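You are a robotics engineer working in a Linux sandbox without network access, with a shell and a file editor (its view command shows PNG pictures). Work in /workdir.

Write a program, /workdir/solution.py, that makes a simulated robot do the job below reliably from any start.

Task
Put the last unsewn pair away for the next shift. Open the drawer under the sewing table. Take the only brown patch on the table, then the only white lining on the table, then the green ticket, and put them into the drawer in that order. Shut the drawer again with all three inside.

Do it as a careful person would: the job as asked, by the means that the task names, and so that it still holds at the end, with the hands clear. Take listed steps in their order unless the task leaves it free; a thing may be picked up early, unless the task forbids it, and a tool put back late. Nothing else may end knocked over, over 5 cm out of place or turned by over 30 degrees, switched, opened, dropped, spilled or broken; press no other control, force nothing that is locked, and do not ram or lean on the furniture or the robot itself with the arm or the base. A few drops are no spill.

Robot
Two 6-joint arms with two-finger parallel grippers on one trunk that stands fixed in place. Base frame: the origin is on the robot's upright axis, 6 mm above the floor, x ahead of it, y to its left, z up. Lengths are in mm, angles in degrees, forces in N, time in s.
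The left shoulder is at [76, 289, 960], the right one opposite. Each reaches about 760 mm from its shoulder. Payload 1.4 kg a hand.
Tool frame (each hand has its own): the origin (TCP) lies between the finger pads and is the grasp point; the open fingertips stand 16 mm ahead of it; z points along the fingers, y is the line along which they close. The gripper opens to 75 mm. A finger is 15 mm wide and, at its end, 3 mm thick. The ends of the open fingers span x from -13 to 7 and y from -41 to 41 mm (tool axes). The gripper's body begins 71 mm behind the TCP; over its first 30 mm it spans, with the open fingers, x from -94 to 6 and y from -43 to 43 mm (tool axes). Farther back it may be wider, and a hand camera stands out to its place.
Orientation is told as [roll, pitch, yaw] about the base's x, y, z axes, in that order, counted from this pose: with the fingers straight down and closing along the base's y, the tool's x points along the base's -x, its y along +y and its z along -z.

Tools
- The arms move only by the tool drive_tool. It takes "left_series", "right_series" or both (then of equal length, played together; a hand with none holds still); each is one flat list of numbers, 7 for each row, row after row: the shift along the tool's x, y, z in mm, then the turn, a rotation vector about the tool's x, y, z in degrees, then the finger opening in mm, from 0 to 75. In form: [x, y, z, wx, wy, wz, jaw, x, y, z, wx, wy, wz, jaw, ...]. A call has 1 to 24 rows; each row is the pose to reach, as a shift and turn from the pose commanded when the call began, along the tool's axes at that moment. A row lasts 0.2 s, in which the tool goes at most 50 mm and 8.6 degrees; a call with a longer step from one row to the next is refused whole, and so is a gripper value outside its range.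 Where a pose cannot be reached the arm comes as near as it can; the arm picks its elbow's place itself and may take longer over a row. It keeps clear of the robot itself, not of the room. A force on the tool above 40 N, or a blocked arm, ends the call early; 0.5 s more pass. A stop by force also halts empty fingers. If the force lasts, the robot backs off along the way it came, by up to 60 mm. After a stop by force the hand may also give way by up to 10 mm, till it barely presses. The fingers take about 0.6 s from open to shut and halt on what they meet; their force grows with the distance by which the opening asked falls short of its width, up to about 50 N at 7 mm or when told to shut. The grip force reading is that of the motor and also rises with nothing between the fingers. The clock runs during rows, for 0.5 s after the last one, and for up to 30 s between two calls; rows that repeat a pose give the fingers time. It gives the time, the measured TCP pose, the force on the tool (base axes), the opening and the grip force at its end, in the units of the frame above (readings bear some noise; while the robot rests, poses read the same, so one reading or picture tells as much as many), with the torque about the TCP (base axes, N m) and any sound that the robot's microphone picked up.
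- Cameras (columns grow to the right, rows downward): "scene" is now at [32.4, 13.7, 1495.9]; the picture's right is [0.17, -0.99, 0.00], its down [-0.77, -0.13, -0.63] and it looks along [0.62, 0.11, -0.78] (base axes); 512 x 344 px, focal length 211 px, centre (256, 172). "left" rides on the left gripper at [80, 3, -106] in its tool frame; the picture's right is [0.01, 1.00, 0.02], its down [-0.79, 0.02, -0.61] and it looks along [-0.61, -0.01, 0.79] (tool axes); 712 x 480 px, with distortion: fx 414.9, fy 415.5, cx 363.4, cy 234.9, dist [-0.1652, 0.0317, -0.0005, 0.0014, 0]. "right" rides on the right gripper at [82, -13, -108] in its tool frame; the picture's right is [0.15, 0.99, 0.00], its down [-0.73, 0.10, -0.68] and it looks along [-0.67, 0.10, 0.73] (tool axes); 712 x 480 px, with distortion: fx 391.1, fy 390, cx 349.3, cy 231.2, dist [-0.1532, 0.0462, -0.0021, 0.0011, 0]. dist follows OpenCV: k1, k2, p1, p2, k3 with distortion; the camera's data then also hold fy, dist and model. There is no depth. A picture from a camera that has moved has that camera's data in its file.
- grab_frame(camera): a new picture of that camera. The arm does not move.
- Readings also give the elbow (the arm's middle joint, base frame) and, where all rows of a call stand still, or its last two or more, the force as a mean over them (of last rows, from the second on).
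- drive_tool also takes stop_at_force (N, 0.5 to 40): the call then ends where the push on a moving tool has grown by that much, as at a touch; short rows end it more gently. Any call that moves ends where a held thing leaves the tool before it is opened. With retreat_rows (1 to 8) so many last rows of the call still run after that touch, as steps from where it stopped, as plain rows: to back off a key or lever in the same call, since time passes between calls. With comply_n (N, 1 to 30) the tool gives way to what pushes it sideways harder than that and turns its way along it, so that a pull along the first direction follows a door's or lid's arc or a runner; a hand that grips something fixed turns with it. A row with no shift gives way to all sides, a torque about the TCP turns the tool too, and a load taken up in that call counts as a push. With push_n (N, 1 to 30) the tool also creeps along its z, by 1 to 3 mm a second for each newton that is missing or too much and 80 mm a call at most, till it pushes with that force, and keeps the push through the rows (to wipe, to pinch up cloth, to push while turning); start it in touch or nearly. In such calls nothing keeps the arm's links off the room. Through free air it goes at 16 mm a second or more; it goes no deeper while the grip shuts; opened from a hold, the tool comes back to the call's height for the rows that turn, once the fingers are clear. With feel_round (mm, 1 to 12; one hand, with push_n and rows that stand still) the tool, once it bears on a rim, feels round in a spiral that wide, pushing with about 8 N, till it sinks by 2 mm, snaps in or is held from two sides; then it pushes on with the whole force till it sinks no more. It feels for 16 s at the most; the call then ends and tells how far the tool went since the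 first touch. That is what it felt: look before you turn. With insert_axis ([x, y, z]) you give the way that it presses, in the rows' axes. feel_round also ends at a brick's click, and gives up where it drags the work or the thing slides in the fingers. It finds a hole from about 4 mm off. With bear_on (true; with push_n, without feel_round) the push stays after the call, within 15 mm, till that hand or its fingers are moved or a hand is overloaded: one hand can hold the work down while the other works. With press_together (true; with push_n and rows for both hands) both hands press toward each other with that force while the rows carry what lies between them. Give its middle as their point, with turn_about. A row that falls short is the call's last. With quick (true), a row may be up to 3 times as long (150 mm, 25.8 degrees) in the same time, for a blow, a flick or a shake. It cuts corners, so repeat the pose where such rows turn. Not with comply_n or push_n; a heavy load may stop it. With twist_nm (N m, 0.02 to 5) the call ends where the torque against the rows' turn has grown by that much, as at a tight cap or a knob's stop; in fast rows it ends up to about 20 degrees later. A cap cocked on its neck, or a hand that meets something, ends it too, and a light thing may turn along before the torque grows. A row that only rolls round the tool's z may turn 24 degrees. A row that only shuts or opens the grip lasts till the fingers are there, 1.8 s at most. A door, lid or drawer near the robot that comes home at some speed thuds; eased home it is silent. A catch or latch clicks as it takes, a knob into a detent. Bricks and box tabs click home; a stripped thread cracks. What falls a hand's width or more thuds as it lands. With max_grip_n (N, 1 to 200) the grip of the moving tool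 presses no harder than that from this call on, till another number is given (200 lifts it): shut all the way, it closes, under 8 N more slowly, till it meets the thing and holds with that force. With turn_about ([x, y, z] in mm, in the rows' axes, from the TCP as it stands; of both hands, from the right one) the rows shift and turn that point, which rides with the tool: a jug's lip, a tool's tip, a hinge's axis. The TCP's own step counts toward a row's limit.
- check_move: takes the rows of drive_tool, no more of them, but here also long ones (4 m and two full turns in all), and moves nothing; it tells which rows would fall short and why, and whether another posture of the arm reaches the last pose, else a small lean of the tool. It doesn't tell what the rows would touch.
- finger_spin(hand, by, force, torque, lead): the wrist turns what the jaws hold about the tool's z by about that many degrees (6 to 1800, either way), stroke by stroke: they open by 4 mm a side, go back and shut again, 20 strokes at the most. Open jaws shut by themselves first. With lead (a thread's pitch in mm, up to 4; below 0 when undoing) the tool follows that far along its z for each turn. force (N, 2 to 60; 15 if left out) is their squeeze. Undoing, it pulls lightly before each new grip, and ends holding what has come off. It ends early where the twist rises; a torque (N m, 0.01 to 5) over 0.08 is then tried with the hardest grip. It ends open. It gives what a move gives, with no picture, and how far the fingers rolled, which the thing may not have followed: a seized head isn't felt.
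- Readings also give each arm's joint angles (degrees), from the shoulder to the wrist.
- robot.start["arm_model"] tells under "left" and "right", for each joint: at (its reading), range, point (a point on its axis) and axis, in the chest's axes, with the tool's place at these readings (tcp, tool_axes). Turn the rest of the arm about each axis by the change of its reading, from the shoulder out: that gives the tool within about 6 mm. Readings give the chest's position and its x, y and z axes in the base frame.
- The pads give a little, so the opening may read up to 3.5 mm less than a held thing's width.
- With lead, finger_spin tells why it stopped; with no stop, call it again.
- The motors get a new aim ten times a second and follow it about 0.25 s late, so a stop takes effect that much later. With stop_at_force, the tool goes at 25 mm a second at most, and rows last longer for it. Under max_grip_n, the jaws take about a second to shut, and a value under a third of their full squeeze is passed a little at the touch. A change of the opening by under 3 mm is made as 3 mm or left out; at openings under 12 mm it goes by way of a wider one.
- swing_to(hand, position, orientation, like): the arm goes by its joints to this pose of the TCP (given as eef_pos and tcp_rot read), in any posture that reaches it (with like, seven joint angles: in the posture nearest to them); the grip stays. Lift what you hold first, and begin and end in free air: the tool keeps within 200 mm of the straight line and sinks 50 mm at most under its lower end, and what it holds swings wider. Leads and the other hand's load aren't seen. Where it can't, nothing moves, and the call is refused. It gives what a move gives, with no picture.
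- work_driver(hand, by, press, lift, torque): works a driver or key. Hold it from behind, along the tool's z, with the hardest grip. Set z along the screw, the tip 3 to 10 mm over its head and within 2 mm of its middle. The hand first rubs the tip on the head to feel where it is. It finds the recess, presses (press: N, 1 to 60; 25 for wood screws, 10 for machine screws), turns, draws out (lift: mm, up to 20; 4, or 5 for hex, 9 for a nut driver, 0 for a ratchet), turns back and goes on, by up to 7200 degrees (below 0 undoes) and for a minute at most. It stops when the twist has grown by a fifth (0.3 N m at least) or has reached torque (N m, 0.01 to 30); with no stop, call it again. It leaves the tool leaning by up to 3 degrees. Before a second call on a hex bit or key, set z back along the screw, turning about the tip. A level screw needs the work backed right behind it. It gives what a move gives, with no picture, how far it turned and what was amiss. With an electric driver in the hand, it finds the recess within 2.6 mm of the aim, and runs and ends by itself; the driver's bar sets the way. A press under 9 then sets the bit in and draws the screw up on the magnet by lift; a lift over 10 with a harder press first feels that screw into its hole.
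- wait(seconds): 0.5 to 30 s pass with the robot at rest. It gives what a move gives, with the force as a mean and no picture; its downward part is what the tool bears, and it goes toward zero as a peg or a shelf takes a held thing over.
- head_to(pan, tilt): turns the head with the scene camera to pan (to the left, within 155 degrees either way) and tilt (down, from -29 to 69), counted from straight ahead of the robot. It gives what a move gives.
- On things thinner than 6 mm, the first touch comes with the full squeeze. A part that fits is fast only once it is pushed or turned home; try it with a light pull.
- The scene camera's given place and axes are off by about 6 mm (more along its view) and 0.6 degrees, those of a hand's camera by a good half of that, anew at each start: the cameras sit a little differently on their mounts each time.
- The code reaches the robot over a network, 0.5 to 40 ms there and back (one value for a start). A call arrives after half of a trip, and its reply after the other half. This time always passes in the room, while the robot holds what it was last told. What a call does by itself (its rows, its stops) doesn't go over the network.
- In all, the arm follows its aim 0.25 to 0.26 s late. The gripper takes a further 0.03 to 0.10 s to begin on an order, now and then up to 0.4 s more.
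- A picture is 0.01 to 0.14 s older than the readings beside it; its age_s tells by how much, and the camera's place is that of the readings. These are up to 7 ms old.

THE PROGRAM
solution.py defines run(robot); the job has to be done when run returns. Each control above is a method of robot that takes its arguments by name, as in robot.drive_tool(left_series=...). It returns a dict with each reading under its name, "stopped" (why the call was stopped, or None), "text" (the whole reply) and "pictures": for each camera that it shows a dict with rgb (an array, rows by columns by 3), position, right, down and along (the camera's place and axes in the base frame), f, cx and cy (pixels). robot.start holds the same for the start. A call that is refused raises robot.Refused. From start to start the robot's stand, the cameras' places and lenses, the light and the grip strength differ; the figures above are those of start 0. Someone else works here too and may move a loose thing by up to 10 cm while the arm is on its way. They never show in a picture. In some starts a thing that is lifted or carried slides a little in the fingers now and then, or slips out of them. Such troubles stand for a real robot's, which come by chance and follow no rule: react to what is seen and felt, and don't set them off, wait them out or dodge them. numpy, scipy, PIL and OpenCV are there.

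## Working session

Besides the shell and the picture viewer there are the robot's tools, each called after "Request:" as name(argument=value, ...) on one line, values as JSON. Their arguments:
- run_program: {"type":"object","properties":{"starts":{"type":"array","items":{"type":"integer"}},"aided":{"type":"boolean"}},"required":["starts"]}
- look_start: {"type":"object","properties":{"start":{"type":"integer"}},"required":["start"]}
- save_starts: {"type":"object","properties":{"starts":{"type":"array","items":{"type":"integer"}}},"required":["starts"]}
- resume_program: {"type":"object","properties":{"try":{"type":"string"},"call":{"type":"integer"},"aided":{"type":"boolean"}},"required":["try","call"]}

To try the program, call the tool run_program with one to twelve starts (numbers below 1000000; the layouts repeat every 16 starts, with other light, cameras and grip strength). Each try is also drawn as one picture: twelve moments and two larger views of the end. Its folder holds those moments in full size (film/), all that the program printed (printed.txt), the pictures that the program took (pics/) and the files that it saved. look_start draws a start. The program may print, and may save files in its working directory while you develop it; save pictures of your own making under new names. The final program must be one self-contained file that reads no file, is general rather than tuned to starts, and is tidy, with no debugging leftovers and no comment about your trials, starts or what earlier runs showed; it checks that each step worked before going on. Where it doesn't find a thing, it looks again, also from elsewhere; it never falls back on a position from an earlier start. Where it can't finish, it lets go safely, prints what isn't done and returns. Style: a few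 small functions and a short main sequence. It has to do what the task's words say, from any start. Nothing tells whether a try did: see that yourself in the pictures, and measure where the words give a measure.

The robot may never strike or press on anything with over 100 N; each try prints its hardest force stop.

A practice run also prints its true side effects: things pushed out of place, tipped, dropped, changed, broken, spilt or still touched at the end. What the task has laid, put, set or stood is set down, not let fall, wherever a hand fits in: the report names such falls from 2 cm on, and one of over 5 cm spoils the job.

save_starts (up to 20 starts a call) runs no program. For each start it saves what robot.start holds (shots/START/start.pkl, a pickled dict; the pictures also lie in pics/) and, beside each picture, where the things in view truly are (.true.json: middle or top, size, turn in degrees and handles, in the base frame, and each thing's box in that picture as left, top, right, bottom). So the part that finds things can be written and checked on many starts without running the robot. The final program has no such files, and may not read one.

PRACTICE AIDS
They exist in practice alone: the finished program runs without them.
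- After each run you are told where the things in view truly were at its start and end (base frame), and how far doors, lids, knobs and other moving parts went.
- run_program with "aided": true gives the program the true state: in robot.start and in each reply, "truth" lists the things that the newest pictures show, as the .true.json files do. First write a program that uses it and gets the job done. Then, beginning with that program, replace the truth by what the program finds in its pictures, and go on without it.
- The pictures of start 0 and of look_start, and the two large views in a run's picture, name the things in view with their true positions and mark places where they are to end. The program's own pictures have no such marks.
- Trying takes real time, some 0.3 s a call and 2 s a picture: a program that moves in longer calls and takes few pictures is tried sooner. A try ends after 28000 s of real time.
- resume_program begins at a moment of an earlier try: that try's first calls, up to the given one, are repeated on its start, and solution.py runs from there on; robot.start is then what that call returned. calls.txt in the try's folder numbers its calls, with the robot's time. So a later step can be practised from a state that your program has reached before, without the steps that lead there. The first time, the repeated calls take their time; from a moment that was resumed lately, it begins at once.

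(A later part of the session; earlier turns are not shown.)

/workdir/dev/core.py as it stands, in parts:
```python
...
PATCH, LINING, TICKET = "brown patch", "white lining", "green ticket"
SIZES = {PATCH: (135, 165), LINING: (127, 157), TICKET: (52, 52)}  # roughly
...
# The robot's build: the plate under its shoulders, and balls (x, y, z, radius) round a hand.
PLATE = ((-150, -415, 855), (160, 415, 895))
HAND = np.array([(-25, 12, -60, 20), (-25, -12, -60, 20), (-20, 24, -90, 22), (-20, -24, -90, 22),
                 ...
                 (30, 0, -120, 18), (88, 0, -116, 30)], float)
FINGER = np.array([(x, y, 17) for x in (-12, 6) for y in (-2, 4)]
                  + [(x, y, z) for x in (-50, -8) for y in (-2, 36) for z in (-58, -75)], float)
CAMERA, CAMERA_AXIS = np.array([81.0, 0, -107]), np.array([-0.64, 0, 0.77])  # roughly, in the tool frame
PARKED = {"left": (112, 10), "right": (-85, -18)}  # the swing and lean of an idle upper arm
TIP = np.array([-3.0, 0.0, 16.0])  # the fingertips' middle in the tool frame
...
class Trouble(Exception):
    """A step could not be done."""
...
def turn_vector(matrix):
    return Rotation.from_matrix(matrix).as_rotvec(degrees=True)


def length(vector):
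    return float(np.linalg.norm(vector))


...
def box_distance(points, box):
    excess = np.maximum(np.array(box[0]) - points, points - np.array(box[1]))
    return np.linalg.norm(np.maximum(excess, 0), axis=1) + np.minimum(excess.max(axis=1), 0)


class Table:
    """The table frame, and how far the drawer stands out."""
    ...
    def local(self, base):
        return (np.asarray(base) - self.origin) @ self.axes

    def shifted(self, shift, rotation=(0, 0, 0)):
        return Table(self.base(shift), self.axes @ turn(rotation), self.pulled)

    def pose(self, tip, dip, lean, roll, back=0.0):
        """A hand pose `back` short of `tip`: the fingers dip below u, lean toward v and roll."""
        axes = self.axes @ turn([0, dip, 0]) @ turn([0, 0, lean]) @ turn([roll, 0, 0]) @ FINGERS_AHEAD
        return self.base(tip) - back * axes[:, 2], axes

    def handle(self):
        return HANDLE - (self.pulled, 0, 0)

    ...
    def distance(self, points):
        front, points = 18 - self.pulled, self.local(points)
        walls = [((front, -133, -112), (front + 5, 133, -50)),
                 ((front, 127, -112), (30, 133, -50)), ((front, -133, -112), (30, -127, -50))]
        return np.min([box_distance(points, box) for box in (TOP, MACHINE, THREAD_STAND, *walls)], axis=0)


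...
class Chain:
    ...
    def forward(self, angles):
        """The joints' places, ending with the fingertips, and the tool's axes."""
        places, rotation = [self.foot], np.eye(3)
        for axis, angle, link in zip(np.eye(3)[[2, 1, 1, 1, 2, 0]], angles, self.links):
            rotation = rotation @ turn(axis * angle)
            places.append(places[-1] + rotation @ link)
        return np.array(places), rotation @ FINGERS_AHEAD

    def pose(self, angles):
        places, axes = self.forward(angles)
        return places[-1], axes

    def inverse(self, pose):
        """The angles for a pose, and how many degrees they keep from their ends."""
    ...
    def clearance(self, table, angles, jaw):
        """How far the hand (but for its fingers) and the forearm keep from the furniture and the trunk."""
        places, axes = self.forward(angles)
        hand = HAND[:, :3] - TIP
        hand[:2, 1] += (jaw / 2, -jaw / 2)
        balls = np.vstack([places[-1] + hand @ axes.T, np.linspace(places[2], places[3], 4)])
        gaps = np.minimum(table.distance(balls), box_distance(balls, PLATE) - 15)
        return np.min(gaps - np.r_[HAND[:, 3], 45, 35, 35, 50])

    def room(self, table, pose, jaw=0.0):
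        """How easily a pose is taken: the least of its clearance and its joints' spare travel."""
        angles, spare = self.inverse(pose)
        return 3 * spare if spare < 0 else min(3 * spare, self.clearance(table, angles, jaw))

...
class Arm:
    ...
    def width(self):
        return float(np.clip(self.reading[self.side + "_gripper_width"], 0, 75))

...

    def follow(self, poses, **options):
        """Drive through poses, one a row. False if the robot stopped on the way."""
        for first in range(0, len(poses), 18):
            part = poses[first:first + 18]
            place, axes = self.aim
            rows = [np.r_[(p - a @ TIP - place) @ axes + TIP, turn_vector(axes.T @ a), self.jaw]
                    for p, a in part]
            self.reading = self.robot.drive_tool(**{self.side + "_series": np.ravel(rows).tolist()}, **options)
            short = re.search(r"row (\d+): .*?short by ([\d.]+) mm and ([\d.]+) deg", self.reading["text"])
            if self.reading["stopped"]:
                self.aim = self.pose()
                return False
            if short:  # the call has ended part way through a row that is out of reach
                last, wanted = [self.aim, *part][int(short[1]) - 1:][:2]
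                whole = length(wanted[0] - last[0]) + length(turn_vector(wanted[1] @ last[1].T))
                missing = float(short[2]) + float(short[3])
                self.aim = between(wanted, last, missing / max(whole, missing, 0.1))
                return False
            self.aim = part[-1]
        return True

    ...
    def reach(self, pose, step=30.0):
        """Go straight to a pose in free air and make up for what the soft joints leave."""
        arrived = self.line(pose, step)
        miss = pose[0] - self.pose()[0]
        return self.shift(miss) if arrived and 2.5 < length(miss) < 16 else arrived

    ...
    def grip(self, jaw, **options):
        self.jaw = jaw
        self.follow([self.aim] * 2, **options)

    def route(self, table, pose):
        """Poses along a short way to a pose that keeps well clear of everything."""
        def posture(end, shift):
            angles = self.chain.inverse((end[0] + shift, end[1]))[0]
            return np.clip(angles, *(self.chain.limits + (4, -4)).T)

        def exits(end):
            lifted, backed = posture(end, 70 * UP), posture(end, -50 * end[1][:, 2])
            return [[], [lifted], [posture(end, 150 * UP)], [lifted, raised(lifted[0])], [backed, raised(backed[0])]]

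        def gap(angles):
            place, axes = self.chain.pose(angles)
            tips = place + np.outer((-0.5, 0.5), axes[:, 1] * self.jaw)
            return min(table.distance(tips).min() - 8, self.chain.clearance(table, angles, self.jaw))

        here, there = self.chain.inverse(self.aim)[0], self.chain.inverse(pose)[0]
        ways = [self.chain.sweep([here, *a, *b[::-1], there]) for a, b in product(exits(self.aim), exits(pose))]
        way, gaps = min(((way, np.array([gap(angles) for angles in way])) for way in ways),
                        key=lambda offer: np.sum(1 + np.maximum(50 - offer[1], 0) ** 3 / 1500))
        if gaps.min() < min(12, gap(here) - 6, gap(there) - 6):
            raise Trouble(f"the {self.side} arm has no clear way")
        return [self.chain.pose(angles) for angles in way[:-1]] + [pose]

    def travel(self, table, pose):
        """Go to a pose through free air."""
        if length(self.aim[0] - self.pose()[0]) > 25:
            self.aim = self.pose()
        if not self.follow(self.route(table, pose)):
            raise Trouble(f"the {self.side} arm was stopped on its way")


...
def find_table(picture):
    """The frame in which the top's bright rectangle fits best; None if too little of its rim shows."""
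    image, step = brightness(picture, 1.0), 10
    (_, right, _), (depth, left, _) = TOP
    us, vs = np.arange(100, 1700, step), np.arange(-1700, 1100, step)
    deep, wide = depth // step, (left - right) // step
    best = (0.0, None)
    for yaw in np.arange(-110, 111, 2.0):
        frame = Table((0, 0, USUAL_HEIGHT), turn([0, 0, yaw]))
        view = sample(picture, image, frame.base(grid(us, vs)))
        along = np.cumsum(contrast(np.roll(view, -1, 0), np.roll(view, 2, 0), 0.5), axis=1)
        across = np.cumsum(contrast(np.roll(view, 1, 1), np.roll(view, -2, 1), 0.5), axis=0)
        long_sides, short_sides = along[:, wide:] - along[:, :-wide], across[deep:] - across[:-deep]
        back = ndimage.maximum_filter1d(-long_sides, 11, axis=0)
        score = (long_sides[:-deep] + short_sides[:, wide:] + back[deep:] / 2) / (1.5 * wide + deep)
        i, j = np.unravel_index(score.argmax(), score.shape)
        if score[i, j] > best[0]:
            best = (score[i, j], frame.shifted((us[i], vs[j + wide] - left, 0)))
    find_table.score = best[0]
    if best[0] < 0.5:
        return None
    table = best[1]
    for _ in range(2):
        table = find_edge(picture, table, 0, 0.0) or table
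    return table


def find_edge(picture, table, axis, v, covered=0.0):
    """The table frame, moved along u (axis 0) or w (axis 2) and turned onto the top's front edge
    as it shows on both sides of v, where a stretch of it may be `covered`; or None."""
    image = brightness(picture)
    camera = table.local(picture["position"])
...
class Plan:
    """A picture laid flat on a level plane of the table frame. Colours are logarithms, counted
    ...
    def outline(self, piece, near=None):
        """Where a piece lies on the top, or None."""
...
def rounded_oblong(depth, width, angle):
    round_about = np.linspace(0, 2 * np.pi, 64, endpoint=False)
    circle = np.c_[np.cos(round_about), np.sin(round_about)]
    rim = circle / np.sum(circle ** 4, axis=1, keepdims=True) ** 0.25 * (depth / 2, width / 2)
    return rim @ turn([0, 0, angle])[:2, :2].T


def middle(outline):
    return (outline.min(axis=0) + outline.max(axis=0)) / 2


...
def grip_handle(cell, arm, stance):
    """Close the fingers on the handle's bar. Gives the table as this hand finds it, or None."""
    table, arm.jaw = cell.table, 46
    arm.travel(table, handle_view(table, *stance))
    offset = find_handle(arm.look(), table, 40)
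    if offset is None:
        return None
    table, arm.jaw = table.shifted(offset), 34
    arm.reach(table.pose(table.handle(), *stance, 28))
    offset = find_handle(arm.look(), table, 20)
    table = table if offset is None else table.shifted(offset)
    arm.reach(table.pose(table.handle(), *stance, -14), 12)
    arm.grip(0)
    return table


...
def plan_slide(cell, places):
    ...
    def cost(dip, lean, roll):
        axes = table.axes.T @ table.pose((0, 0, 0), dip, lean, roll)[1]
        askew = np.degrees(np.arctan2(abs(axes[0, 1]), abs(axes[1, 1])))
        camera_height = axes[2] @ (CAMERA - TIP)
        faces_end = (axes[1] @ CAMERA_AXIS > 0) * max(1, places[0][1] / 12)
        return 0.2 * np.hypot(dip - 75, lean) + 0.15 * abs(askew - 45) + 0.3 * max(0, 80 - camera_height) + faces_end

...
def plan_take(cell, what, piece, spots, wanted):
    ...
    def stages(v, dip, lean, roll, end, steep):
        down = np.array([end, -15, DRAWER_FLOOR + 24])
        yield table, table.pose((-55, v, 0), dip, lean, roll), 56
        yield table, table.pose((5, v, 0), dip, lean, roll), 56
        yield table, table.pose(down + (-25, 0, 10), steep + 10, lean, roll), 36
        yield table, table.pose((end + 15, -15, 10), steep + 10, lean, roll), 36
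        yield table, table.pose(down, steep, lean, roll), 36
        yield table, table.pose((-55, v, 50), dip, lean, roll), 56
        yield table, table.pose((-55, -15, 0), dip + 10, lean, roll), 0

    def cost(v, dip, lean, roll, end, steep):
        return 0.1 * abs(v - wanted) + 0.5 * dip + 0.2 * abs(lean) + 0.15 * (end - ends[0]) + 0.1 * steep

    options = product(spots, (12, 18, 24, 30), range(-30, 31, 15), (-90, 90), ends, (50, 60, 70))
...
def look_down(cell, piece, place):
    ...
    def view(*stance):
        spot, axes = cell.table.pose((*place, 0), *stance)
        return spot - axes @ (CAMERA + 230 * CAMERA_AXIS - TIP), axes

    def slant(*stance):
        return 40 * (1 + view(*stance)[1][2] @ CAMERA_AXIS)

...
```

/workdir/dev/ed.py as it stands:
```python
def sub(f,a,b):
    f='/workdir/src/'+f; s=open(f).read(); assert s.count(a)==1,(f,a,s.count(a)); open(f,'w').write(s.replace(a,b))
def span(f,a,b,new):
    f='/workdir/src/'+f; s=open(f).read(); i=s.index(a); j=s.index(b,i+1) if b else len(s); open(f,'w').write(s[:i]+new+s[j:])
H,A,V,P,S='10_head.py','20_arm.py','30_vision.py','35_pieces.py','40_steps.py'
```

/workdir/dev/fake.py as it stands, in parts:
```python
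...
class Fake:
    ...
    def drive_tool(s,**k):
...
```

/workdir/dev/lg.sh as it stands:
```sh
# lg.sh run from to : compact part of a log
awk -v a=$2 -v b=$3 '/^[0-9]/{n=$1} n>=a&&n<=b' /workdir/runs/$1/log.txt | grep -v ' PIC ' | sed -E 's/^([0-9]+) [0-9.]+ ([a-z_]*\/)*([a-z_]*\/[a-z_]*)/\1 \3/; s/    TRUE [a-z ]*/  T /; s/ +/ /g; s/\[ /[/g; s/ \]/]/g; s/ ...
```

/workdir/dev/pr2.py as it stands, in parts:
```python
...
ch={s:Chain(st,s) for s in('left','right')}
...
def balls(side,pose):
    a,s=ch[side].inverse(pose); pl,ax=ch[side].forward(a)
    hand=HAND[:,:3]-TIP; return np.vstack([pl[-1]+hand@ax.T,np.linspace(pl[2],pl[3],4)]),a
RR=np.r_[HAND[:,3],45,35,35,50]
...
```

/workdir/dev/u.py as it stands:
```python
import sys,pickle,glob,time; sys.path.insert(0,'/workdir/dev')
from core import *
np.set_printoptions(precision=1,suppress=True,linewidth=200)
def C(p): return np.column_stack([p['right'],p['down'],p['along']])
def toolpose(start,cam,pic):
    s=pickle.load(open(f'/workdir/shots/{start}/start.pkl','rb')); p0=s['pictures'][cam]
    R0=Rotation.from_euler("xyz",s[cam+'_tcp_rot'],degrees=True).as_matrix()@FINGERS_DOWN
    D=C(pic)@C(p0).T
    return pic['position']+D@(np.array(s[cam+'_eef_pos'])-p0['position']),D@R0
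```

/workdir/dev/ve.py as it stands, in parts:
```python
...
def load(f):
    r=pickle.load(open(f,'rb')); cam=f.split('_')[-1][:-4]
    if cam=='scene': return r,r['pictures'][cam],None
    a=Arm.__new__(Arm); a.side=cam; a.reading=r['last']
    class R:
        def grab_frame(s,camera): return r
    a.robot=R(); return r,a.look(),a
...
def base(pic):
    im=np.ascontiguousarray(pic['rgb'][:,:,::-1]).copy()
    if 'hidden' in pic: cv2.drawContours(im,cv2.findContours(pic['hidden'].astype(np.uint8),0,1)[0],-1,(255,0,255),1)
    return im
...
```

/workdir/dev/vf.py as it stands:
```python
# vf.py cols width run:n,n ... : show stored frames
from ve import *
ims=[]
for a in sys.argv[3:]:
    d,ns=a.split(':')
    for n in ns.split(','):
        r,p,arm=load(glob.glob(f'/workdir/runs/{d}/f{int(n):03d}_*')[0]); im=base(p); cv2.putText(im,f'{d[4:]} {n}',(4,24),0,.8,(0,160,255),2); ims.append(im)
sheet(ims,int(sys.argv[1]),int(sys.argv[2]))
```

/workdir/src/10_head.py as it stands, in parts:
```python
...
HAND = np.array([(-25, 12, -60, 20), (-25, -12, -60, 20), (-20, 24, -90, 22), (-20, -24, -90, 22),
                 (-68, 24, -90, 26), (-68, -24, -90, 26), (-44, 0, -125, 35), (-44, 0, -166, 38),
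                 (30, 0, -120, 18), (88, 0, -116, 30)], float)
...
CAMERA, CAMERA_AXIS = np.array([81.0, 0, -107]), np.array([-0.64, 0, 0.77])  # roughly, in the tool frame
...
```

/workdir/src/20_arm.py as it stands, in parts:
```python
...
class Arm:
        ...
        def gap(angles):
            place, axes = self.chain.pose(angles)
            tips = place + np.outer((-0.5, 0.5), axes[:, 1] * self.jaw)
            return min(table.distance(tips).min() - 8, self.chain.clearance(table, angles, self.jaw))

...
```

```bash
cd /workdir/dev && cat > pr3.py <<'E'
from pr2 import *
def pack(S):
    B=np.array([ch[s].forward(ch[s].inverse(p)[0])[0] for s,p in S]); P=np.array([h[1][0] for h in S]); A=np.array([h[1][1] for h in S]); return B,P,A
Hh,Ff=pack(hits),pack([f for f in free if (box_distance(balls(*f)[0],PLATE)-RR).min()<110])
def dist(x,S,full=False):
    B,P,A=S; box=((-150,-x[0],x[1]),(160,x[0],x[2])); ex=x[6:].reshape(-1,3)
    E=P[:,None]+np.einsum('nij,kj->nki',A,np.c_[ex[:,0],0*ex[:,0],ex[:,1]]-TIP)
    al=np.concatenate([np.stack([B[:,3]*.7+B[:,2]*.3,B[:,3],B[:,4]],1),E],1)
    d=box_distance(al.reshape(-1,3),box).reshape(al.shape[:2])-np.r_[x[3:6],ex[:,2]]
    return d if full else d.min(1)
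def res(x): return np.r_[dist(x,Hh),np.minimum(dist(x,Ff),0)]
rng=np.random.default_rng(0)
for K in (2,3,4):
  best=None
  for t in range(25):
    x=np.r_[420,798,852,35,50,40,(np.r_[-48,-39,79,88,-126,18,-44,-110,50,-10,0,20]+rng.normal(size=12)*np.tile((15,15,8),4))[:3*K]]
    r=optimize.least_squares(res,x,loss='soft_l1',f_scale=3)
    if best is None or r.cost<best.cost: best=r
  print(K,best.cost,best.x)
  d=dist(best.x,Hh,True)
  for k in range(d.shape[1]):
    m=d.argmin(1)==k
    if m.any(): print(' ',k,m.sum(),np.percentile(d[m,k],[0,10,50,90,100]))
  print('  free',dist(best.x,Ff).min())
E
python3 pr3.py
```

```text
2 1068.0748149860997 [ 417.  797.  848.   20.   52.   37.  -48.  -38.   80.   89. -125.   17.]
  1 13 [-2. -1.  1.  2.  3.]
  2 2 [-1. -1.  0.  1.  1.]
  3 64 [-17.  -6.   1.   7.  14.]
  4 45 [-9. -6.  0.  9. 10.]
  free -10.90970455685121
3 888.850344348742 [ 418.  798.  850.   48.   52.   37.  -31.  -49.   73.   89. -125.   18.  -64.  -53.   70.]
  1 13 [-2. -1.  1.  2.  2.]
  2 2 [-1. -1.  0.  1.  1.]
  3 41 [-13.  -5.   0.   5.  12.]
  4 45 [-10.  -6.   0.   9.  10.]
  5 23 [-9. -6.  1.  4.  5.]
  free -11.519307355825916
4 879.6827107207071 [  392.   797.   852.  -217.    51. -1191.   -62.   -53.    71.    89.  -124.    18.   -21.   -59.    69.   -36.   -26.    67.]
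  1 13 [-2. -1.  0.  1.  2.]
  3 25 [-10.  -5.   0.   4.   5.]
  4 44 [-10.  -6.   1.   9.  10.]
  5 33 [-13.  -4.   2.   4.   5.]
  6 9 [-7. -4.  1.  5.  6.]
  free -12.88755009840802
```

```bash
cd /workdir/dev && cat l2.py | head -40; cat ve.py | head -30; python3 vf.py 3 520 014_start201:80,82,119,122 014_start205:122,126,129,134 014_start206:131,135,141,144
```

```text
# lining fits in head and hover pictures
from ve import *
import multiprocessing as mp
def one(f):
    r,pic,arm=load(f); T=Table(*r['T']); t=Table(*r['table']); c=T.local(r['alltruth']['white lining']['centre'])
    p=Plan(pic,t); 
    keep={}
    o=p.outline(LINING); o=Plan.rim
    e=T.local(t.base((*middle(o),0)))[:2]-c[:2]
    return f.split('start')[1].replace('.pkl',''),arm is None,c[2]>-20,Plan.score[0],e,Plan.score[1]
F=[]
for d in [p for g in sys.argv[1:] for p in sorted(glob.glob('/workdir/runs/'+g+'*'))]:
    seen=set()
    for f in sorted(glob.glob(d+'/f*.pkl')):
        r=pickle.load(open(f,'rb')); k=(r['piece'],'scene' in f)
        if r['piece'] in(LINING,TICKET) and k not in seen and('scene' in f or r['piece']==LINING and 'press_on' in r['tag']): seen.add(k); F.append(f)
R=mp.Pool(4).map(one,F)
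for name,h,on in(('head',1,1),('head, gone',1,0),('hover',0,1)):
    print(name,*[f"{r[0].split('/')[0]}:{r[3]:.2f}"+(f"({r[4][0]:.0f},{r[4][1]:.0f})" if on else '') for r in sorted(R,key=lambda r:r[3]) if r[1]==h and r[2]==on])
# view edge detections: ve.py out-cols run[:n,n..] ...
from u import *
import core
def load(f):
    r=pickle.load(open(f,'rb')); cam=f.split('_')[-1][:-4]
    if cam=='scene': return r,r['pictures'][cam],None
    a=Arm.__new__(Arm); a.side=cam; a.reading=r['last']
    class R:
        def grab_frame(s,camera): return r
    a.robot=R(); return r,a.look(),a
def dots(im,pic,P,col,rad=1):
    for c,w in zip(*project(pic,P)): cv2.circle(im,(int(c),int(w)),rad,col,-1)
def base(pic):
    im=np.ascontiguousarray(pic['rgb'][:,:,::-1]).copy()
    if 'hidden' in pic: cv2.drawContours(im,cv2.findContours(pic['hidden'].astype(np.uint8),0,1)[0],-1,(255,0,255),1)
    return im
def sheet(ims,cols,w=480):
    ims=[cv2.resize(i,(w,w*480//712),interpolation=cv2.INTER_AREA) for i in ims]
    while len(ims)%cols: ims.append(ims[0]*0)
    cv2.imwrite('/workdir/dev/o.png',np.vstack([np.hstack(ims[i:i+cols]) for i in range(0,len(ims),cols)]))
def picks(args,kind):
    for a in args:
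        d,_,ns=a.partition(':'); d=glob.glob('/workdir/runs/*'+d)[-1]
        for f in sorted(glob.glob(d+f'/a*_{kind}.pkl')):
            n=int(f.split('/')[-1][1:4]); g=glob.glob(d+f'/f{n:03d}_*')[0]
            if 'scene' not in g and(not ns or str(n) in ns.split(',')): yield d.split('/')[-1],n,load(g),pickle.load(open(f,'rb'))
if __name__=='__main__':
    ims=[]
    for d,n,(r,pic,arm),(t,ax,v,*rest) in picks(sys.argv[2:],'edge'):
        t=Table(**t); e=find_edge(pic,t,ax,v,*rest); im=base(pic); vs=np.arange(v-270,v+271,6)Traceback (most recent call last):
  File "/workdir/dev/vf.py", line 7, in <module>
    r,p,arm=load(glob.glob(f'/workdir/runs/{d}/f{int(n):03d}_*')[0]); im=base(p); cv2.putText(im,f'{d[4:]} {n}',(4,24),0,.8,(0,160,255),2); ims.append(im)
                 ~~~~~~~~~~~~~~~~~~~~~~~~~~~~~~~~~~~~~~~~~~~~~~~^^^
IndexError: list index out of range
```

```bash
cd /workdir/dev && for s in 201 205 206; do grep -h "look_down PIC" ../runs/014_start$s/log.txt | cut -d' ' -f1 | xargs; done; cat > lv.py <<'E'
# lv.py run:n,n : picture, tint and light plan with the lining fit
from ve import *
rows=[]
for a in sys.argv[1:]:
    d,ns=a.split(':')
    for n in ns.split(','):
        r,pic,arm=load(glob.glob(f'/workdir/runs/{d}/f{int(n):03d}_*')[0]); t=Table(*r['table']); p=Plan(pic,t); p.outline(LINING)
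        ims=[cv2.resize(base(pic),(356,240),interpolation=cv2.INTER_AREA)]
        for f,s in((p.tint,.06),(p.light,.25)):
            im=cv2.cvtColor(np.uint8(np.clip(128+128*np.nan_to_num(f)/s,0,255)),cv2.COLOR_GRAY2BGR)
            for q in Plan.rim[::2]: cv2.circle(im,(int((q[1]+360)/2),int((q[0]+190)/2)),0,(0,0,255))
            ims.append(im[::-1,::-1][:240,:280])
        im=np.hstack(ims).copy(); cv2.putText(im,f'{d[9:]} {n} {Plan.score[0]:.2f}',(4,18),0,.6,(0,160,255),2); rows.append(im)
while len(rows)%2: rows.append(rows[0]*0)
cv2.imwrite('o.png',np.vstack([np.hstack(rows[i:i+2]) for i in range(0,len(rows),2)]))
E
python3 lv.py 014_start201:80,119,122 014_start205:122,126,129 014_start206:131,135
```

```text
83 122 125
126 129 131 134 140 142 152 158 160 166 168
135 141 144 147 149 152 161
```

View /workdir/dev/o.png

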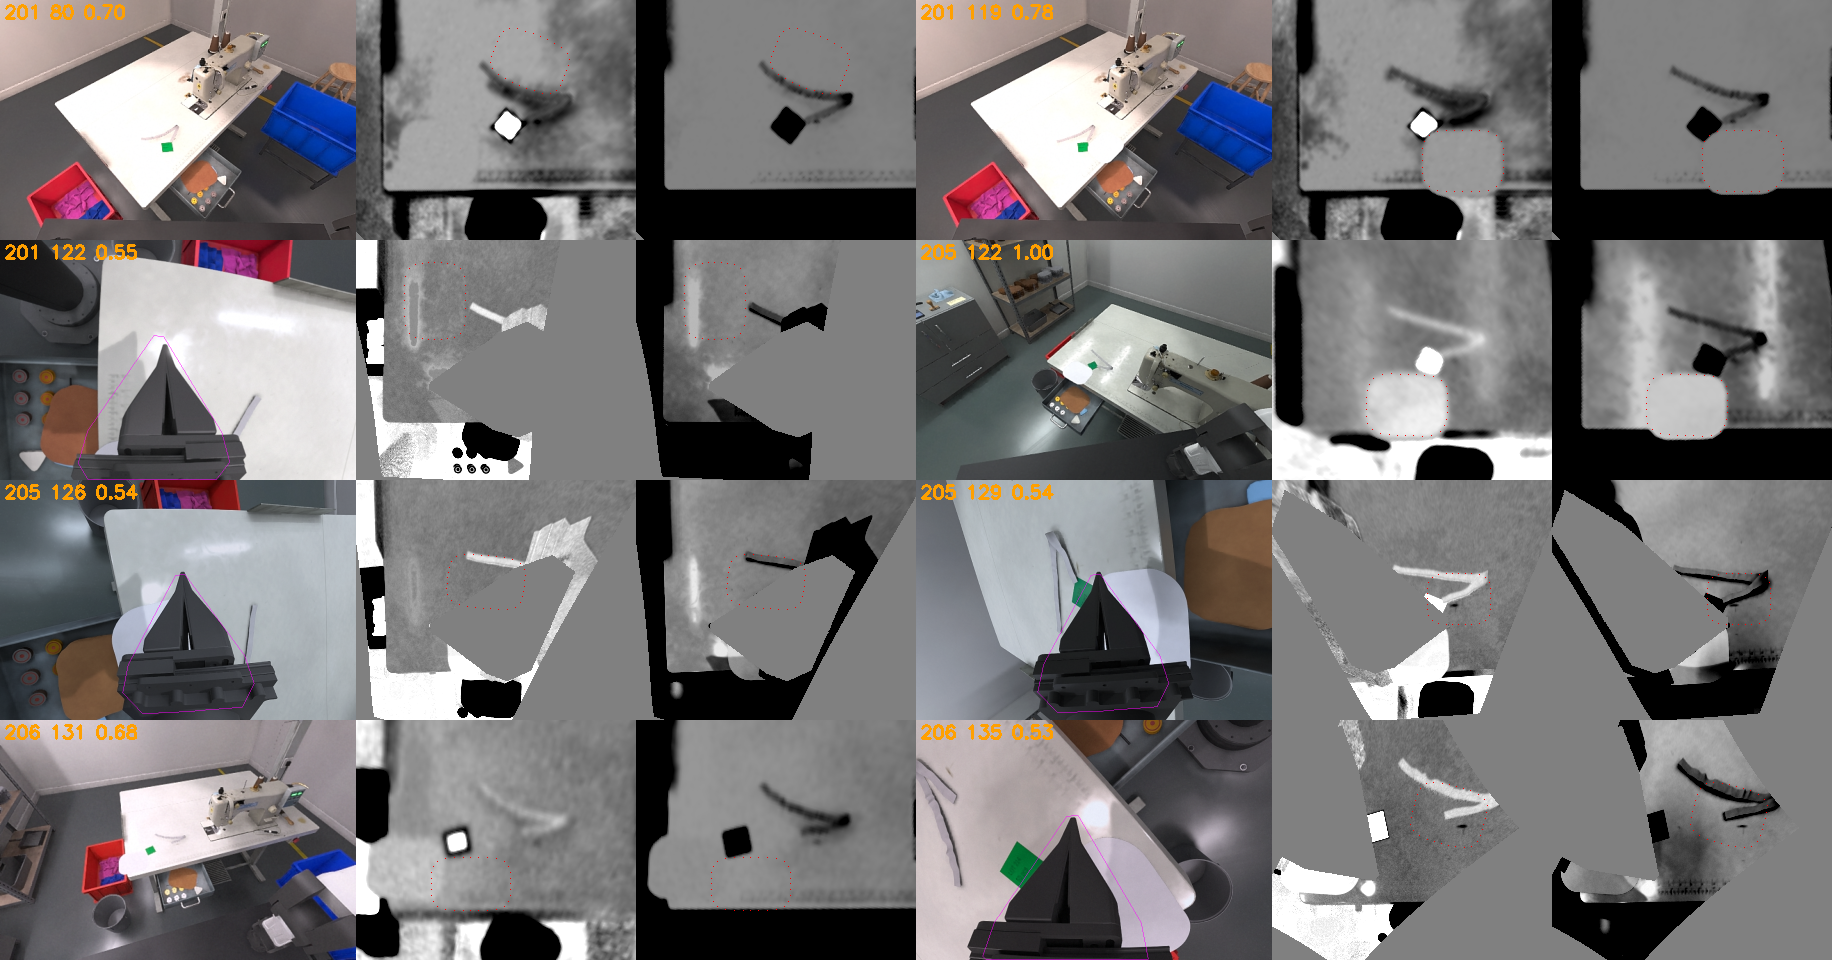

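```bash
cd /workdir/dev && cat u.py | head -20; nproc; cat > l3.py <<'E'
# cache of plans for the lining detector: (name, kind, plan, true middle or None)
from ve import *
D=[]
for d in sorted(glob.glob('/workdir/runs/01[0-4]*')):
    seen=set()
    for f in sorted(glob.glob(d+'/f*.pkl')):
        r=pickle.load(open(f,'rb')); head='scene' in f; k=(r['piece'],head)
        if r['piece'] not in(LINING,TICKET) or not(head or 'press_on' in r['tag'] or 'look_down' in r['tag']): continue
        name=f.split('runs/0')[1].replace('start','').split('_scene')[0].split('_left')[0].split('_right')[0]
        if r['alltruth'].get('white lining'):
            if k in seen: continue
            T=Table(*r['T']); t=Table(*r['table']); C=r['alltruth']['white lining']['centre']; c=t.local(C)[:2] if T.local(C)[2]>-20 else None
        else:
            c={'14_201/f119':(44,-32),'14_205/f122':(48,68),'14_206/f131':(90,248),'14_201/f125':(44,-32),'14_201/f127':(44,-32),'14_205/f168':(48,68),'14_205/f170':(48,68),'14_206/f161':(90,248),'14_206/f163':(90,248)}.get(name)
            if c is None:
                if k in seen or 'look_down' in r['tag']: continue
                c=(76,170) if r['piece']==LINING else None
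        seen.add(k); r,pic,arm=load(f); D.append((name,'head' if head else 'hand',Plan(pic,Table(*r['table'])),c))
pickle.dump([(a,b,vars(p),c) for a,b,p,c in D],open('lin.pkl','wb')); print(len(D))
E
python3 l3.py; cat > l4.py <<'E'
from u import *
import multiprocessing as mp
cv2.setNumThreads(1)
D=pickle.load(open('lin.pkl','rb'))
def lining(self,med,edge,norm):
        def steps(field, faint):
            if med:
                field=field[tuple(nearest)]
                field=cv2.medianBlur(np.uint8(np.clip(128+field/faint*3,0,255)),med)*(faint/3)
            slopes = np.nan_to_num(np.gradient(cv2.GaussianBlur(field, (0, 0), 1.0)))
            slopes *= counted / np.sqrt(cv2.GaussianBlur((slopes ** 2).sum(axis=0), (0, 0), 3.0) + (faint*edge) ** 2)
            return -np.gradient(slopes[0], axis=0) - np.gradient(slopes[1], axis=1)
        counted, allowed = ndimage.binary_erosion(self.masks[LINING], iterations=4), self.places[..., 0] > 0
        nearest=ndimage.distance_transform_edt(~counted,return_distances=False,return_indices=True)
        layers = np.dstack([steps(self.tint, 0.005), steps(self.light, 0.006), self.masks[LINING]]).astype(np.float32)
        def match(shape):
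            rim = rounded_oblong(*shape); pts=np.int32(rim[:, ::-1] / self.CELL + 60.5)
            stamp = cv2.fillConvexPoly(np.zeros((121, 121), np.float32),pts, 1.0)
            tint, light, pale = np.moveaxis(cv2.filter2D(layers, -1, stamp, borderType=0), -1, 0)
            score = (1.5 * np.maximum(tint, 0) + 0.5 * np.abs(light)) * allowed * (pale > 0.55 * stamp.sum())
            if norm:
                ring=cv2.polylines(np.zeros((121,121),np.float32),[pts],True,1.0); score=score/np.maximum(cv2.filter2D(np.float32(counted),-1,ring/ring.sum(),borderType=0),.3)**norm
            best = np.unravel_index(score.argmax(), score.shape)
            return score[best] * self.CELL / cv2.arcLength(np.float32(rim), True), shape, rim + self.places[best]
        def best_of(shapes): return max(map(match, shapes), key=lambda fit: fit[0])
        size = np.array(SIZES[LINING])
        fit = best_of(np.r_[size * scale, angle] for scale in (0.92, 0.99, 1.06, 1.13) for angle in range(0, 180, 15))
        for change in np.vstack([np.diag([6, 6, 4]), np.diag([3, 3, 2])]): fit = best_of(fit[1] + change * k for k in range(-2, 3))
        return fit
def one(a):
    i,v=a; n,k,d,c=D[i]; p=Plan.__new__(Plan); p.__dict__=d; f=lining(p,*v)
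    return n,k,f[0],('gone' if c is None else 'hit' if length(middle(f[2])-c)<40 else 'miss')
if __name__=='__main__':
  P=mp.Pool(4)
  for v in eval(sys.argv[1]):
    R=P.map(one,[(i,v) for i in range(len(D))]); print(v)
    for k in('head','hand'):
        print(' ',k,'hit',len([r for r in R if r[1]==k and r[3]=='hit']),*['%.2f'%s for s in sorted(r[2] for r in R if r[1]==k and r[3]=='hit')[:9]],'| gone',*['%.2f'%s for s in sorted(r[2] for r in R if r[1]==k and r[3]=='gone')[-4:]],'| miss',*['%s:%.2f'%(r[0],r[2]) for r in R if r[1]==k and r[3]=='miss'])
E
time python3 l4.py "[(0,1,0),(15,1,0),(21,1,0),(21,.5,0),(21,1,.5),(21,.5,.5)]"
```

```text
import sys,pickle,glob,time; sys.path.insert(0,'/workdir/dev')
from core import *
np.set_printoptions(precision=1,suppress=True,linewidth=200)
def C(p): return np.column_stack([p['right'],p['down'],p['along']])
def toolpose(start,cam,pic):
    s=pickle.load(open(f'/workdir/shots/{start}/start.pkl','rb')); p0=s['pictures'][cam]
    R0=Rotation.from_euler("xyz",s[cam+'_tcp_rot'],degrees=True).as_matrix()@FINGERS_DOWN
    D=C(pic)@C(p0).T
    return pic['position']+D@(np.array(s[cam+'_eef_pos'])-p0['position']),D@R0
2
152
Still running in the background as job /tmp/bash_jobs.1000/167d02e1f9cf (pid 6124).
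```

```bash
cd /workdir && sh dev/lg.sh 014_start206 44 72 170; sh dev/lg.sh 014_start206 286 312 150
```

```text
 > outline brown patch [-2 -202] [150 -26] mid [74 -114]
 > find_edge 0.44 -1 0 [11 -114 5]
45 slide_to_edge/shift r [68 -71 7] aim [-17 0 -15] [72 1 50] F [4 -1 4] w 0 39
 > outline brown patch [-18 -160] [142 20] mid [62 -70]
 > find_edge 0.35 2 0 [12 -70 5]
47 slide_to_edge/relax r [69 -72 8] aim [-1 0 -1] [71 1 51] F [4 1 0] w 0 39
48 slide_to_edge/shift r [67 -73 37] aim [3 2 10] [73 1 51] F [-1 1 -4] w 0 39
 > outline brown patch [-22 -162] [140 18] mid [59 -72]
 > find_edge 0.37 1 0 [13 -72 5]
 > choose the brown patch's rim left [-72 30 -15 90 -115 70] room 11
50 park/travel r [-175 -245 409] aim [0 -1 -2] [50 -16 17] F [-1 1 -3] w 0 39
51 park/travel r [-399 -402 410] aim [0 -1 -2] [87 -42 85] F [1 2 -2] w 0 38
52 take/travel l [-148 532 406] aim [3 -2 1] [50 11 -13] F [-1 1 -4] w 56 0
53 take/travel l [-189 56 349] aim [1 -3 0] [55 -32 72] F [0 5 -3] w 56 0
54 take/travel l [-55 -75 60] aim [1 3 -11] [30 -16 89] F [-1 1 2] w 56 0
 > find_edge 0.46 15 -5 [-0 -72 15]
 > crossing -96.0
56 take/reach l [-55 -97 25] aim [-3 1 -7] [30 -16 89] F [-4 14 3] w 56 0
57 reach/shift l [-57 -96 18] aim [-3 2 -8] [30 -15 90] F [1 0 2] w 56 0
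 > find_edge 0.34 14 -4 [-0 -96 14]
 > crossing -96.0
59 take/reach l [-22 -97 21] aim [-1 1 -6] [29 -15 89] F [-6 12 4] w 56 0
60 reach/shift l [-23 -97 17] aim [0 2 -7] [29 -15 89] F [0 -6 0] w 56 0
61 touch/shift l [-18 -96 17] aim [1 1 -8] [29 -15 89] F [-2 6 2] w 56 0
62 touch/shift l [-12 -96 17] aim [1 1 -8] [29 -15 89] F [-3 8 4] w 56 0
63 touch/shift l [-7 -95 17] aim [2 1 -7] [29 -15 89] F [-2 3 3] w 56 0
64 touch/shift l [-7 -95 18] aim [8 1 -8] [29 -15 89] F [-1 2 0] w 56 0 !! left hand out of reach, approached as far as the arm can: row 1 (row 1: the arm is stretched; s
65 back_off/grip l [-7 -95 18] aim [2 1 -8] [29 -15 89] F [-2 1 2] w 56 0
66 back_off/shift l [-55 -89 -1] aim [1 -5 12] [31 -15 91] F [3 -10 -4] w 56 0
67 back_off/shift l [-54 -93 41] aim [-1 -2 9] [30 -15 90] F [4 -9 -2] w 56 0
68 park/travel l [-293 182 406] aim [-1 0 -2] [70 -39 67] F [1 -2 5] w 56 0
69 park/travel l [-235 667 407] aim [0 -3 1] [61 32 -43] F [2 -1 -1] w 56 0
70 park/travel l [-532 825 416] aim [1 -2 1] [107 38 -117] F [-3 6 8] w 56 0
 > find_pull 182 0.94 [-182 0 0]
 > in_drawer brown patch False
 > outline brown patch [-26 -160] [132 10] mid [53 -75]
 > choose the table's edge right [80 30 -15 -90 -85 70] room 23
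 > choose the piece right [75 0 -50] room 30
72 press_on/travel r [-67 -78 348] aim [4 -1 1] [58 6 -23] F [-5 -1 -6] w 0 39
286 park/travel r [-192 -406 305] aim [2 3 2] [75 -23 22] F [1 0 -1] w 36 0
287 park/travel r [-400 -407 406] aim [0 4 1] [87 -42 85] F [1 -3 3] w 36 0
 > find_pull 182 0.94 [-182 0 0]
 > in_drawer green ticket True
 > choose the drawer's handle right [0 80 42 -15 -90] room 20
289 grip_handle/travel r [-90 -136 97] aim [-1 2 -6] [84 -7 -39] F [-3 0 1] w 46 0
290 grip_handle/travel r [-197 -1 -12] aim [0 1 -2] [89 -14 -89] F [1 0 3] w 46 0
 > find_handle 1.54 [6 10 23 -0 7 0]
292 grip_handle/reach r [-194 16 -29] aim [-1 2 -2] [80 -15 -90] F [0 -3 4] w 34 0
293 reach/shift r [-196 16 -31] aim [0 3 -2] [80 -15 -90] F [0 -2 2] w 34 0
 > find_handle 1.57 [-2 0 -1 -0 2 1]
295 grip_handle/reach r [-189 8 -70] aim [-1 -1 -3] [80 -14 -90] F [-1 0 3] w 34 0
296 reach/shift r [-191 7 -73] aim [0 0 -3] [80 -14 -90] F [-1 1 2] w 34 0
297 grip_handle/grip r [-189 6 -71] aim [-2 1 -4] [80 -15 -90] F [0 0 3] w 0 37
298 move_drawer/grip r [-189 6 -71] aim [-2 1 -4] [80 -15 -90] F [0 1 1] w 29 0
299 move_drawer/shift r [-200 11 -31] aim [1 8 3] [80 -16 -90] F [2 1 -4] w 29 0
300 park/travel r [-184 -398 272] aim [-2 6 4] [74 -22 31] F [2 -3 0] w 29 0
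301 park/travel r [-400 -409 405] aim [1 6 2] [87 -42 85] F [2 2 -6] w 29 0
 > find_pull 182 0.94 [-182 0 0]
 > choose the drawer's handle right [0 80 42 -15 -90] room 20
303 grip_handle/travel r [-90 -136 97] aim [-1 2 -6] [84 -7 -39] F [1 0 2] w 45 0
304 grip_handle/travel r [-196 -1 -12] aim [-1 1 -2] [89 -14 -89] F [2 2 0] w 45 0
 > find_handle 1.48 [6 9 22 1 1 1]
306 grip_handle/reach r [-193 15 -30] aim [-1 1 -3] [80 -15 -90] F [0 0 2] w 34 0
307 reach/shift r [-194 15 -32] aim [-1 1 -4] [80 -15 -90] F [1 -1 2] w 34 0
 > find_handle 1.64 [-2 3 -3 -0 -0 1]
309 grip_handle/reach r [-192 8 -73] aim [2 0 -3] [80 -15 -90] F [-1 1 0] w 34 0
310 reach/shift r [-191 7 -77] aim [4 2 -2] [81 -15 -90] F [-2 -1 3] w 34 0
311 grip_handle/grip r [-188 6 -76] aim [1 2 -2] [80 -15 -90] F [-2 -2 2] w 9 50
312 shut_drawer/move_drawer r [-41 4 -76] aim [23 5 5] [45 -16 -91] F [-13 0 9] w 9 50
```

```bash
cd /workdir/dev && cat /tmp/bash_jobs.1000/167d02e1f9cf/stdout | tail -n +12; cat > e.py <<'E'
from ed import *
sub(H,"PLATE = ((-150, -415, 855), (160, 415, 895))","PLATE = ((-150, -420, 797), (160, 420, 880))")
sub(H,"FINGER = np.array(","GRIPPER = np.array([-46, 0, -42, 80])  # the ball that the robot keeps off itself\nFINGER = np.array(")
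span(A,"        hand = HAND[:, :3] - TIP\n","    def room(",'''        balls = np.vstack([GRIPPER, HAND])
        balls[1:3, 1] += (jaw / 2, -jaw / 2)
        middles = np.vstack([places[-1] + (balls[:, :3] - TIP) @ axes.T, np.linspace(places[2], places[3], 4)])
        radii = np.r_[balls[:, 3], 45, 35, 35, 50]
        return min(np.min(table.distance(middles[1:]) - radii[1:]), np.min(box_distance(middles, PLATE) - radii) - 4)

''')
span(A,"    def follow(self","            self.reading = self.robot.drive_tool",'''    def series(self, poses):
        place, axes = self.aim
        rows = [np.r_[(p - a @ TIP - place) @ axes + TIP, turn_vector(axes.T @ a), self.jaw] for p, a in poses]
        return {self.side + "_series": np.ravel(rows).tolist()}

    def follow(self, poses, **options):
        """Drive through poses, one a row. False if the robot stopped on the way."""
        for first in range(0, len(poses), 18):
            part = poses[first:first + 18]
''')
sub(A,'drive_tool(**{self.side + "_series": np.ravel(rows).tolist()}, **options)','drive_tool(**self.series(part), **options)')
span(A,"        way, gaps = min(((way","    def travel(",'''        offers = sorted(((way, np.array([gap(angles) for angles in way])) for way in ways),
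                        key=lambda offer: np.sum(1 + np.maximum(50 - offer[1], 0) ** 3 / 1500))
        for way, gaps in offers:
            poses = [self.chain.pose(angles) for angles in way[:-1]] + [pose]
            if gaps.min() > min(12, gap(here) - 6, gap(there) - 6) and self.in_reach(poses):
                return poses
        raise Trouble(f"the {self.side} arm has no clear way")

    def in_reach(self, poses):
        return "fall short" not in self.robot.check_move(**self.series(poses[::len(poses) // 24 + 1]))["text"]

''')
sub(S,"""    arm.reach(table.pose(table.handle(), *stance, -14), 12)
    arm.grip(0)
    return table
""","""    for _ in range(2):
        arm.reach(table.pose(table.handle(), *stance, -14), 12)
        arm.grip(0)
        if arm.width() > 6:
            break
        arm.grip(30)
        table = table.shifted(9 * arm.aim[1][:, 2] @ table.axes)
    return table
""")
sub(S,"""        yield table, table.pose((5, v, 0), dip, lean, roll), 56
""","""        for farther in (table.shifted((12, -18, 0)), table.shifted((12, 18, 0))):
            yield farther, farther.pose((5, v, 0), dip, lean, roll), 56
""")
sub(S,"""        return 0.1 * abs(v - wanted) + 0.5 * dip + 0.2 * abs(lean) + 0.15 * (end - ends[0]) + 0.1 * steep
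""","""        toward_others = 0 if piece == TICKET else abs(v - np.median((0, v, wanted)))
        way = 0.1 * abs(v - wanted) + 0.5 * toward_others + 0.15 * (end - ends[0])
        return way + 0.5 * dip + 0.2 * abs(lean) + 0.1 * steep
""")
sub(H,"CAMERA, CAMERA_AXIS = np.array([81.0, 0, -107]), np.array([-0.64, 0, 0.77])  # roughly, in the tool frame","CAMERA, SIGHT = np.array([81.0, 0, -107]), np.array([-0.39, 0, 0.92])  # its place and its view past the fingers")
sub(S,"(axes[1] @ CAMERA_AXIS > 0)","(axes[1] @ (TIP - CAMERA) > 0)")
sub(S,"CAMERA + 230 * CAMERA_AXIS","CAMERA + 340 * SIGHT")
sub(S,"view(*stance)[1][2] @ CAMERA_AXIS","view(*stance)[1][2] @ SIGHT")
E
python3 e.py; grep -n CAMERA_AXIS ../src/*
```

```text
(no output)
```

```bash
cat /tmp/bash_jobs.1000/167d02e1f9cf/stdout | tail -n +12
```

```text
(0, 1, 0)
  head hit 35 0.78 1.00 1.04 1.13 1.14 1.22 1.23 1.28 1.29 | gone 0.87 0.88 0.90 0.95 | miss 10_6/f076:0.58 12_106/f084:0.54 13_106/f086:0.54 13_6/f088:0.57 14_201/f080:0.70 14_206/f131:0.68
  hand hit 41 0.83 0.91 0.91 1.08 1.13 1.16 1.18 1.26 1.29 | gone 0.72 0.72 0.74 0.82 | miss
(15, 1, 0)
  head hit 35 0.65 1.08 1.08 1.10 1.10 1.16 1.19 1.27 1.28 | gone 0.81 0.82 0.86 0.89 | miss 10_6/f076:0.52 12_106/f084:0.48 13_106/f086:0.44 13_6/f088:0.50 14_201/f080:0.70 14_206/f131:0.65
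  hand hit 41 0.63 0.74 0.82 0.88 0.92 1.00 1.09 1.12 1.19 | gone 0.63 0.66 0.67 0.68 | miss
(21, 1, 0)
  head hit 34 1.02 1.05 1.06 1.08 1.12 1.17 1.22 1.22 1.32 | gone 0.77 0.81 0.81 0.86 | miss 10_6/f076:0.39 12_106/f084:0.45 13_106/f086:0.43 13_6/f088:0.40 14_201/f080:0.63 14_201/f119:0.58 14_206/f131:0.64
  hand hit 41 0.57 0.70 0.71 0.76 0.79 0.91 1.05 1.06 1.06 | gone 0.51 0.51 0.54 0.59 | miss
(21, 0.5, 0)
  head hit 36 0.58 0.60 1.28 1.29 1.33 1.43 1.60 1.61 1.64 | gone 1.06 1.13 1.13 1.14 | miss 10_6/f076:0.43 13_6/f088:0.54 14_201/f080:0.91 14_201/f119:0.85 14_206/f131:0.78
  hand hit 41 0.72 0.77 0.82 0.86 0.88 0.97 1.17 1.17 1.18 | gone 0.67 0.69 0.70 0.74 | miss
(21, 1, 0.5)
  head hit 35 0.66 1.07 1.12 1.17 1.22 1.22 1.25 1.26 1.32 | gone 0.82 0.83 0.83 0.88 | miss 10_6/f076:0.43 12_106/f084:0.49 13_106/f086:0.50 13_6/f088:0.43 14_201/f080:0.63 14_206/f131:0.65
  hand hit 41 0.80 0.92 1.06 1.11 1.33 1.34 1.35 1.35 1.35 | gone 0.67 0.69 0.72 0.74 | miss
(21, 0.5, 0.5)
  head hit 36 0.82 1.00 1.50 1.50 1.51 1.60 1.61 1.64 1.69 | gone 1.11 1.13 1.13 1.14 | miss 10_6/f076:0.61 12_106/f084:0.61 13_106/f086:0.64 13_6/f088:0.62 14_201/f080:0.91
  hand hit 41 0.96 1.04 1.18 1.22 1.45 1.47 1.50 1.50 1.50 | gone 0.77 0.80 0.83 0.88 | miss
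```

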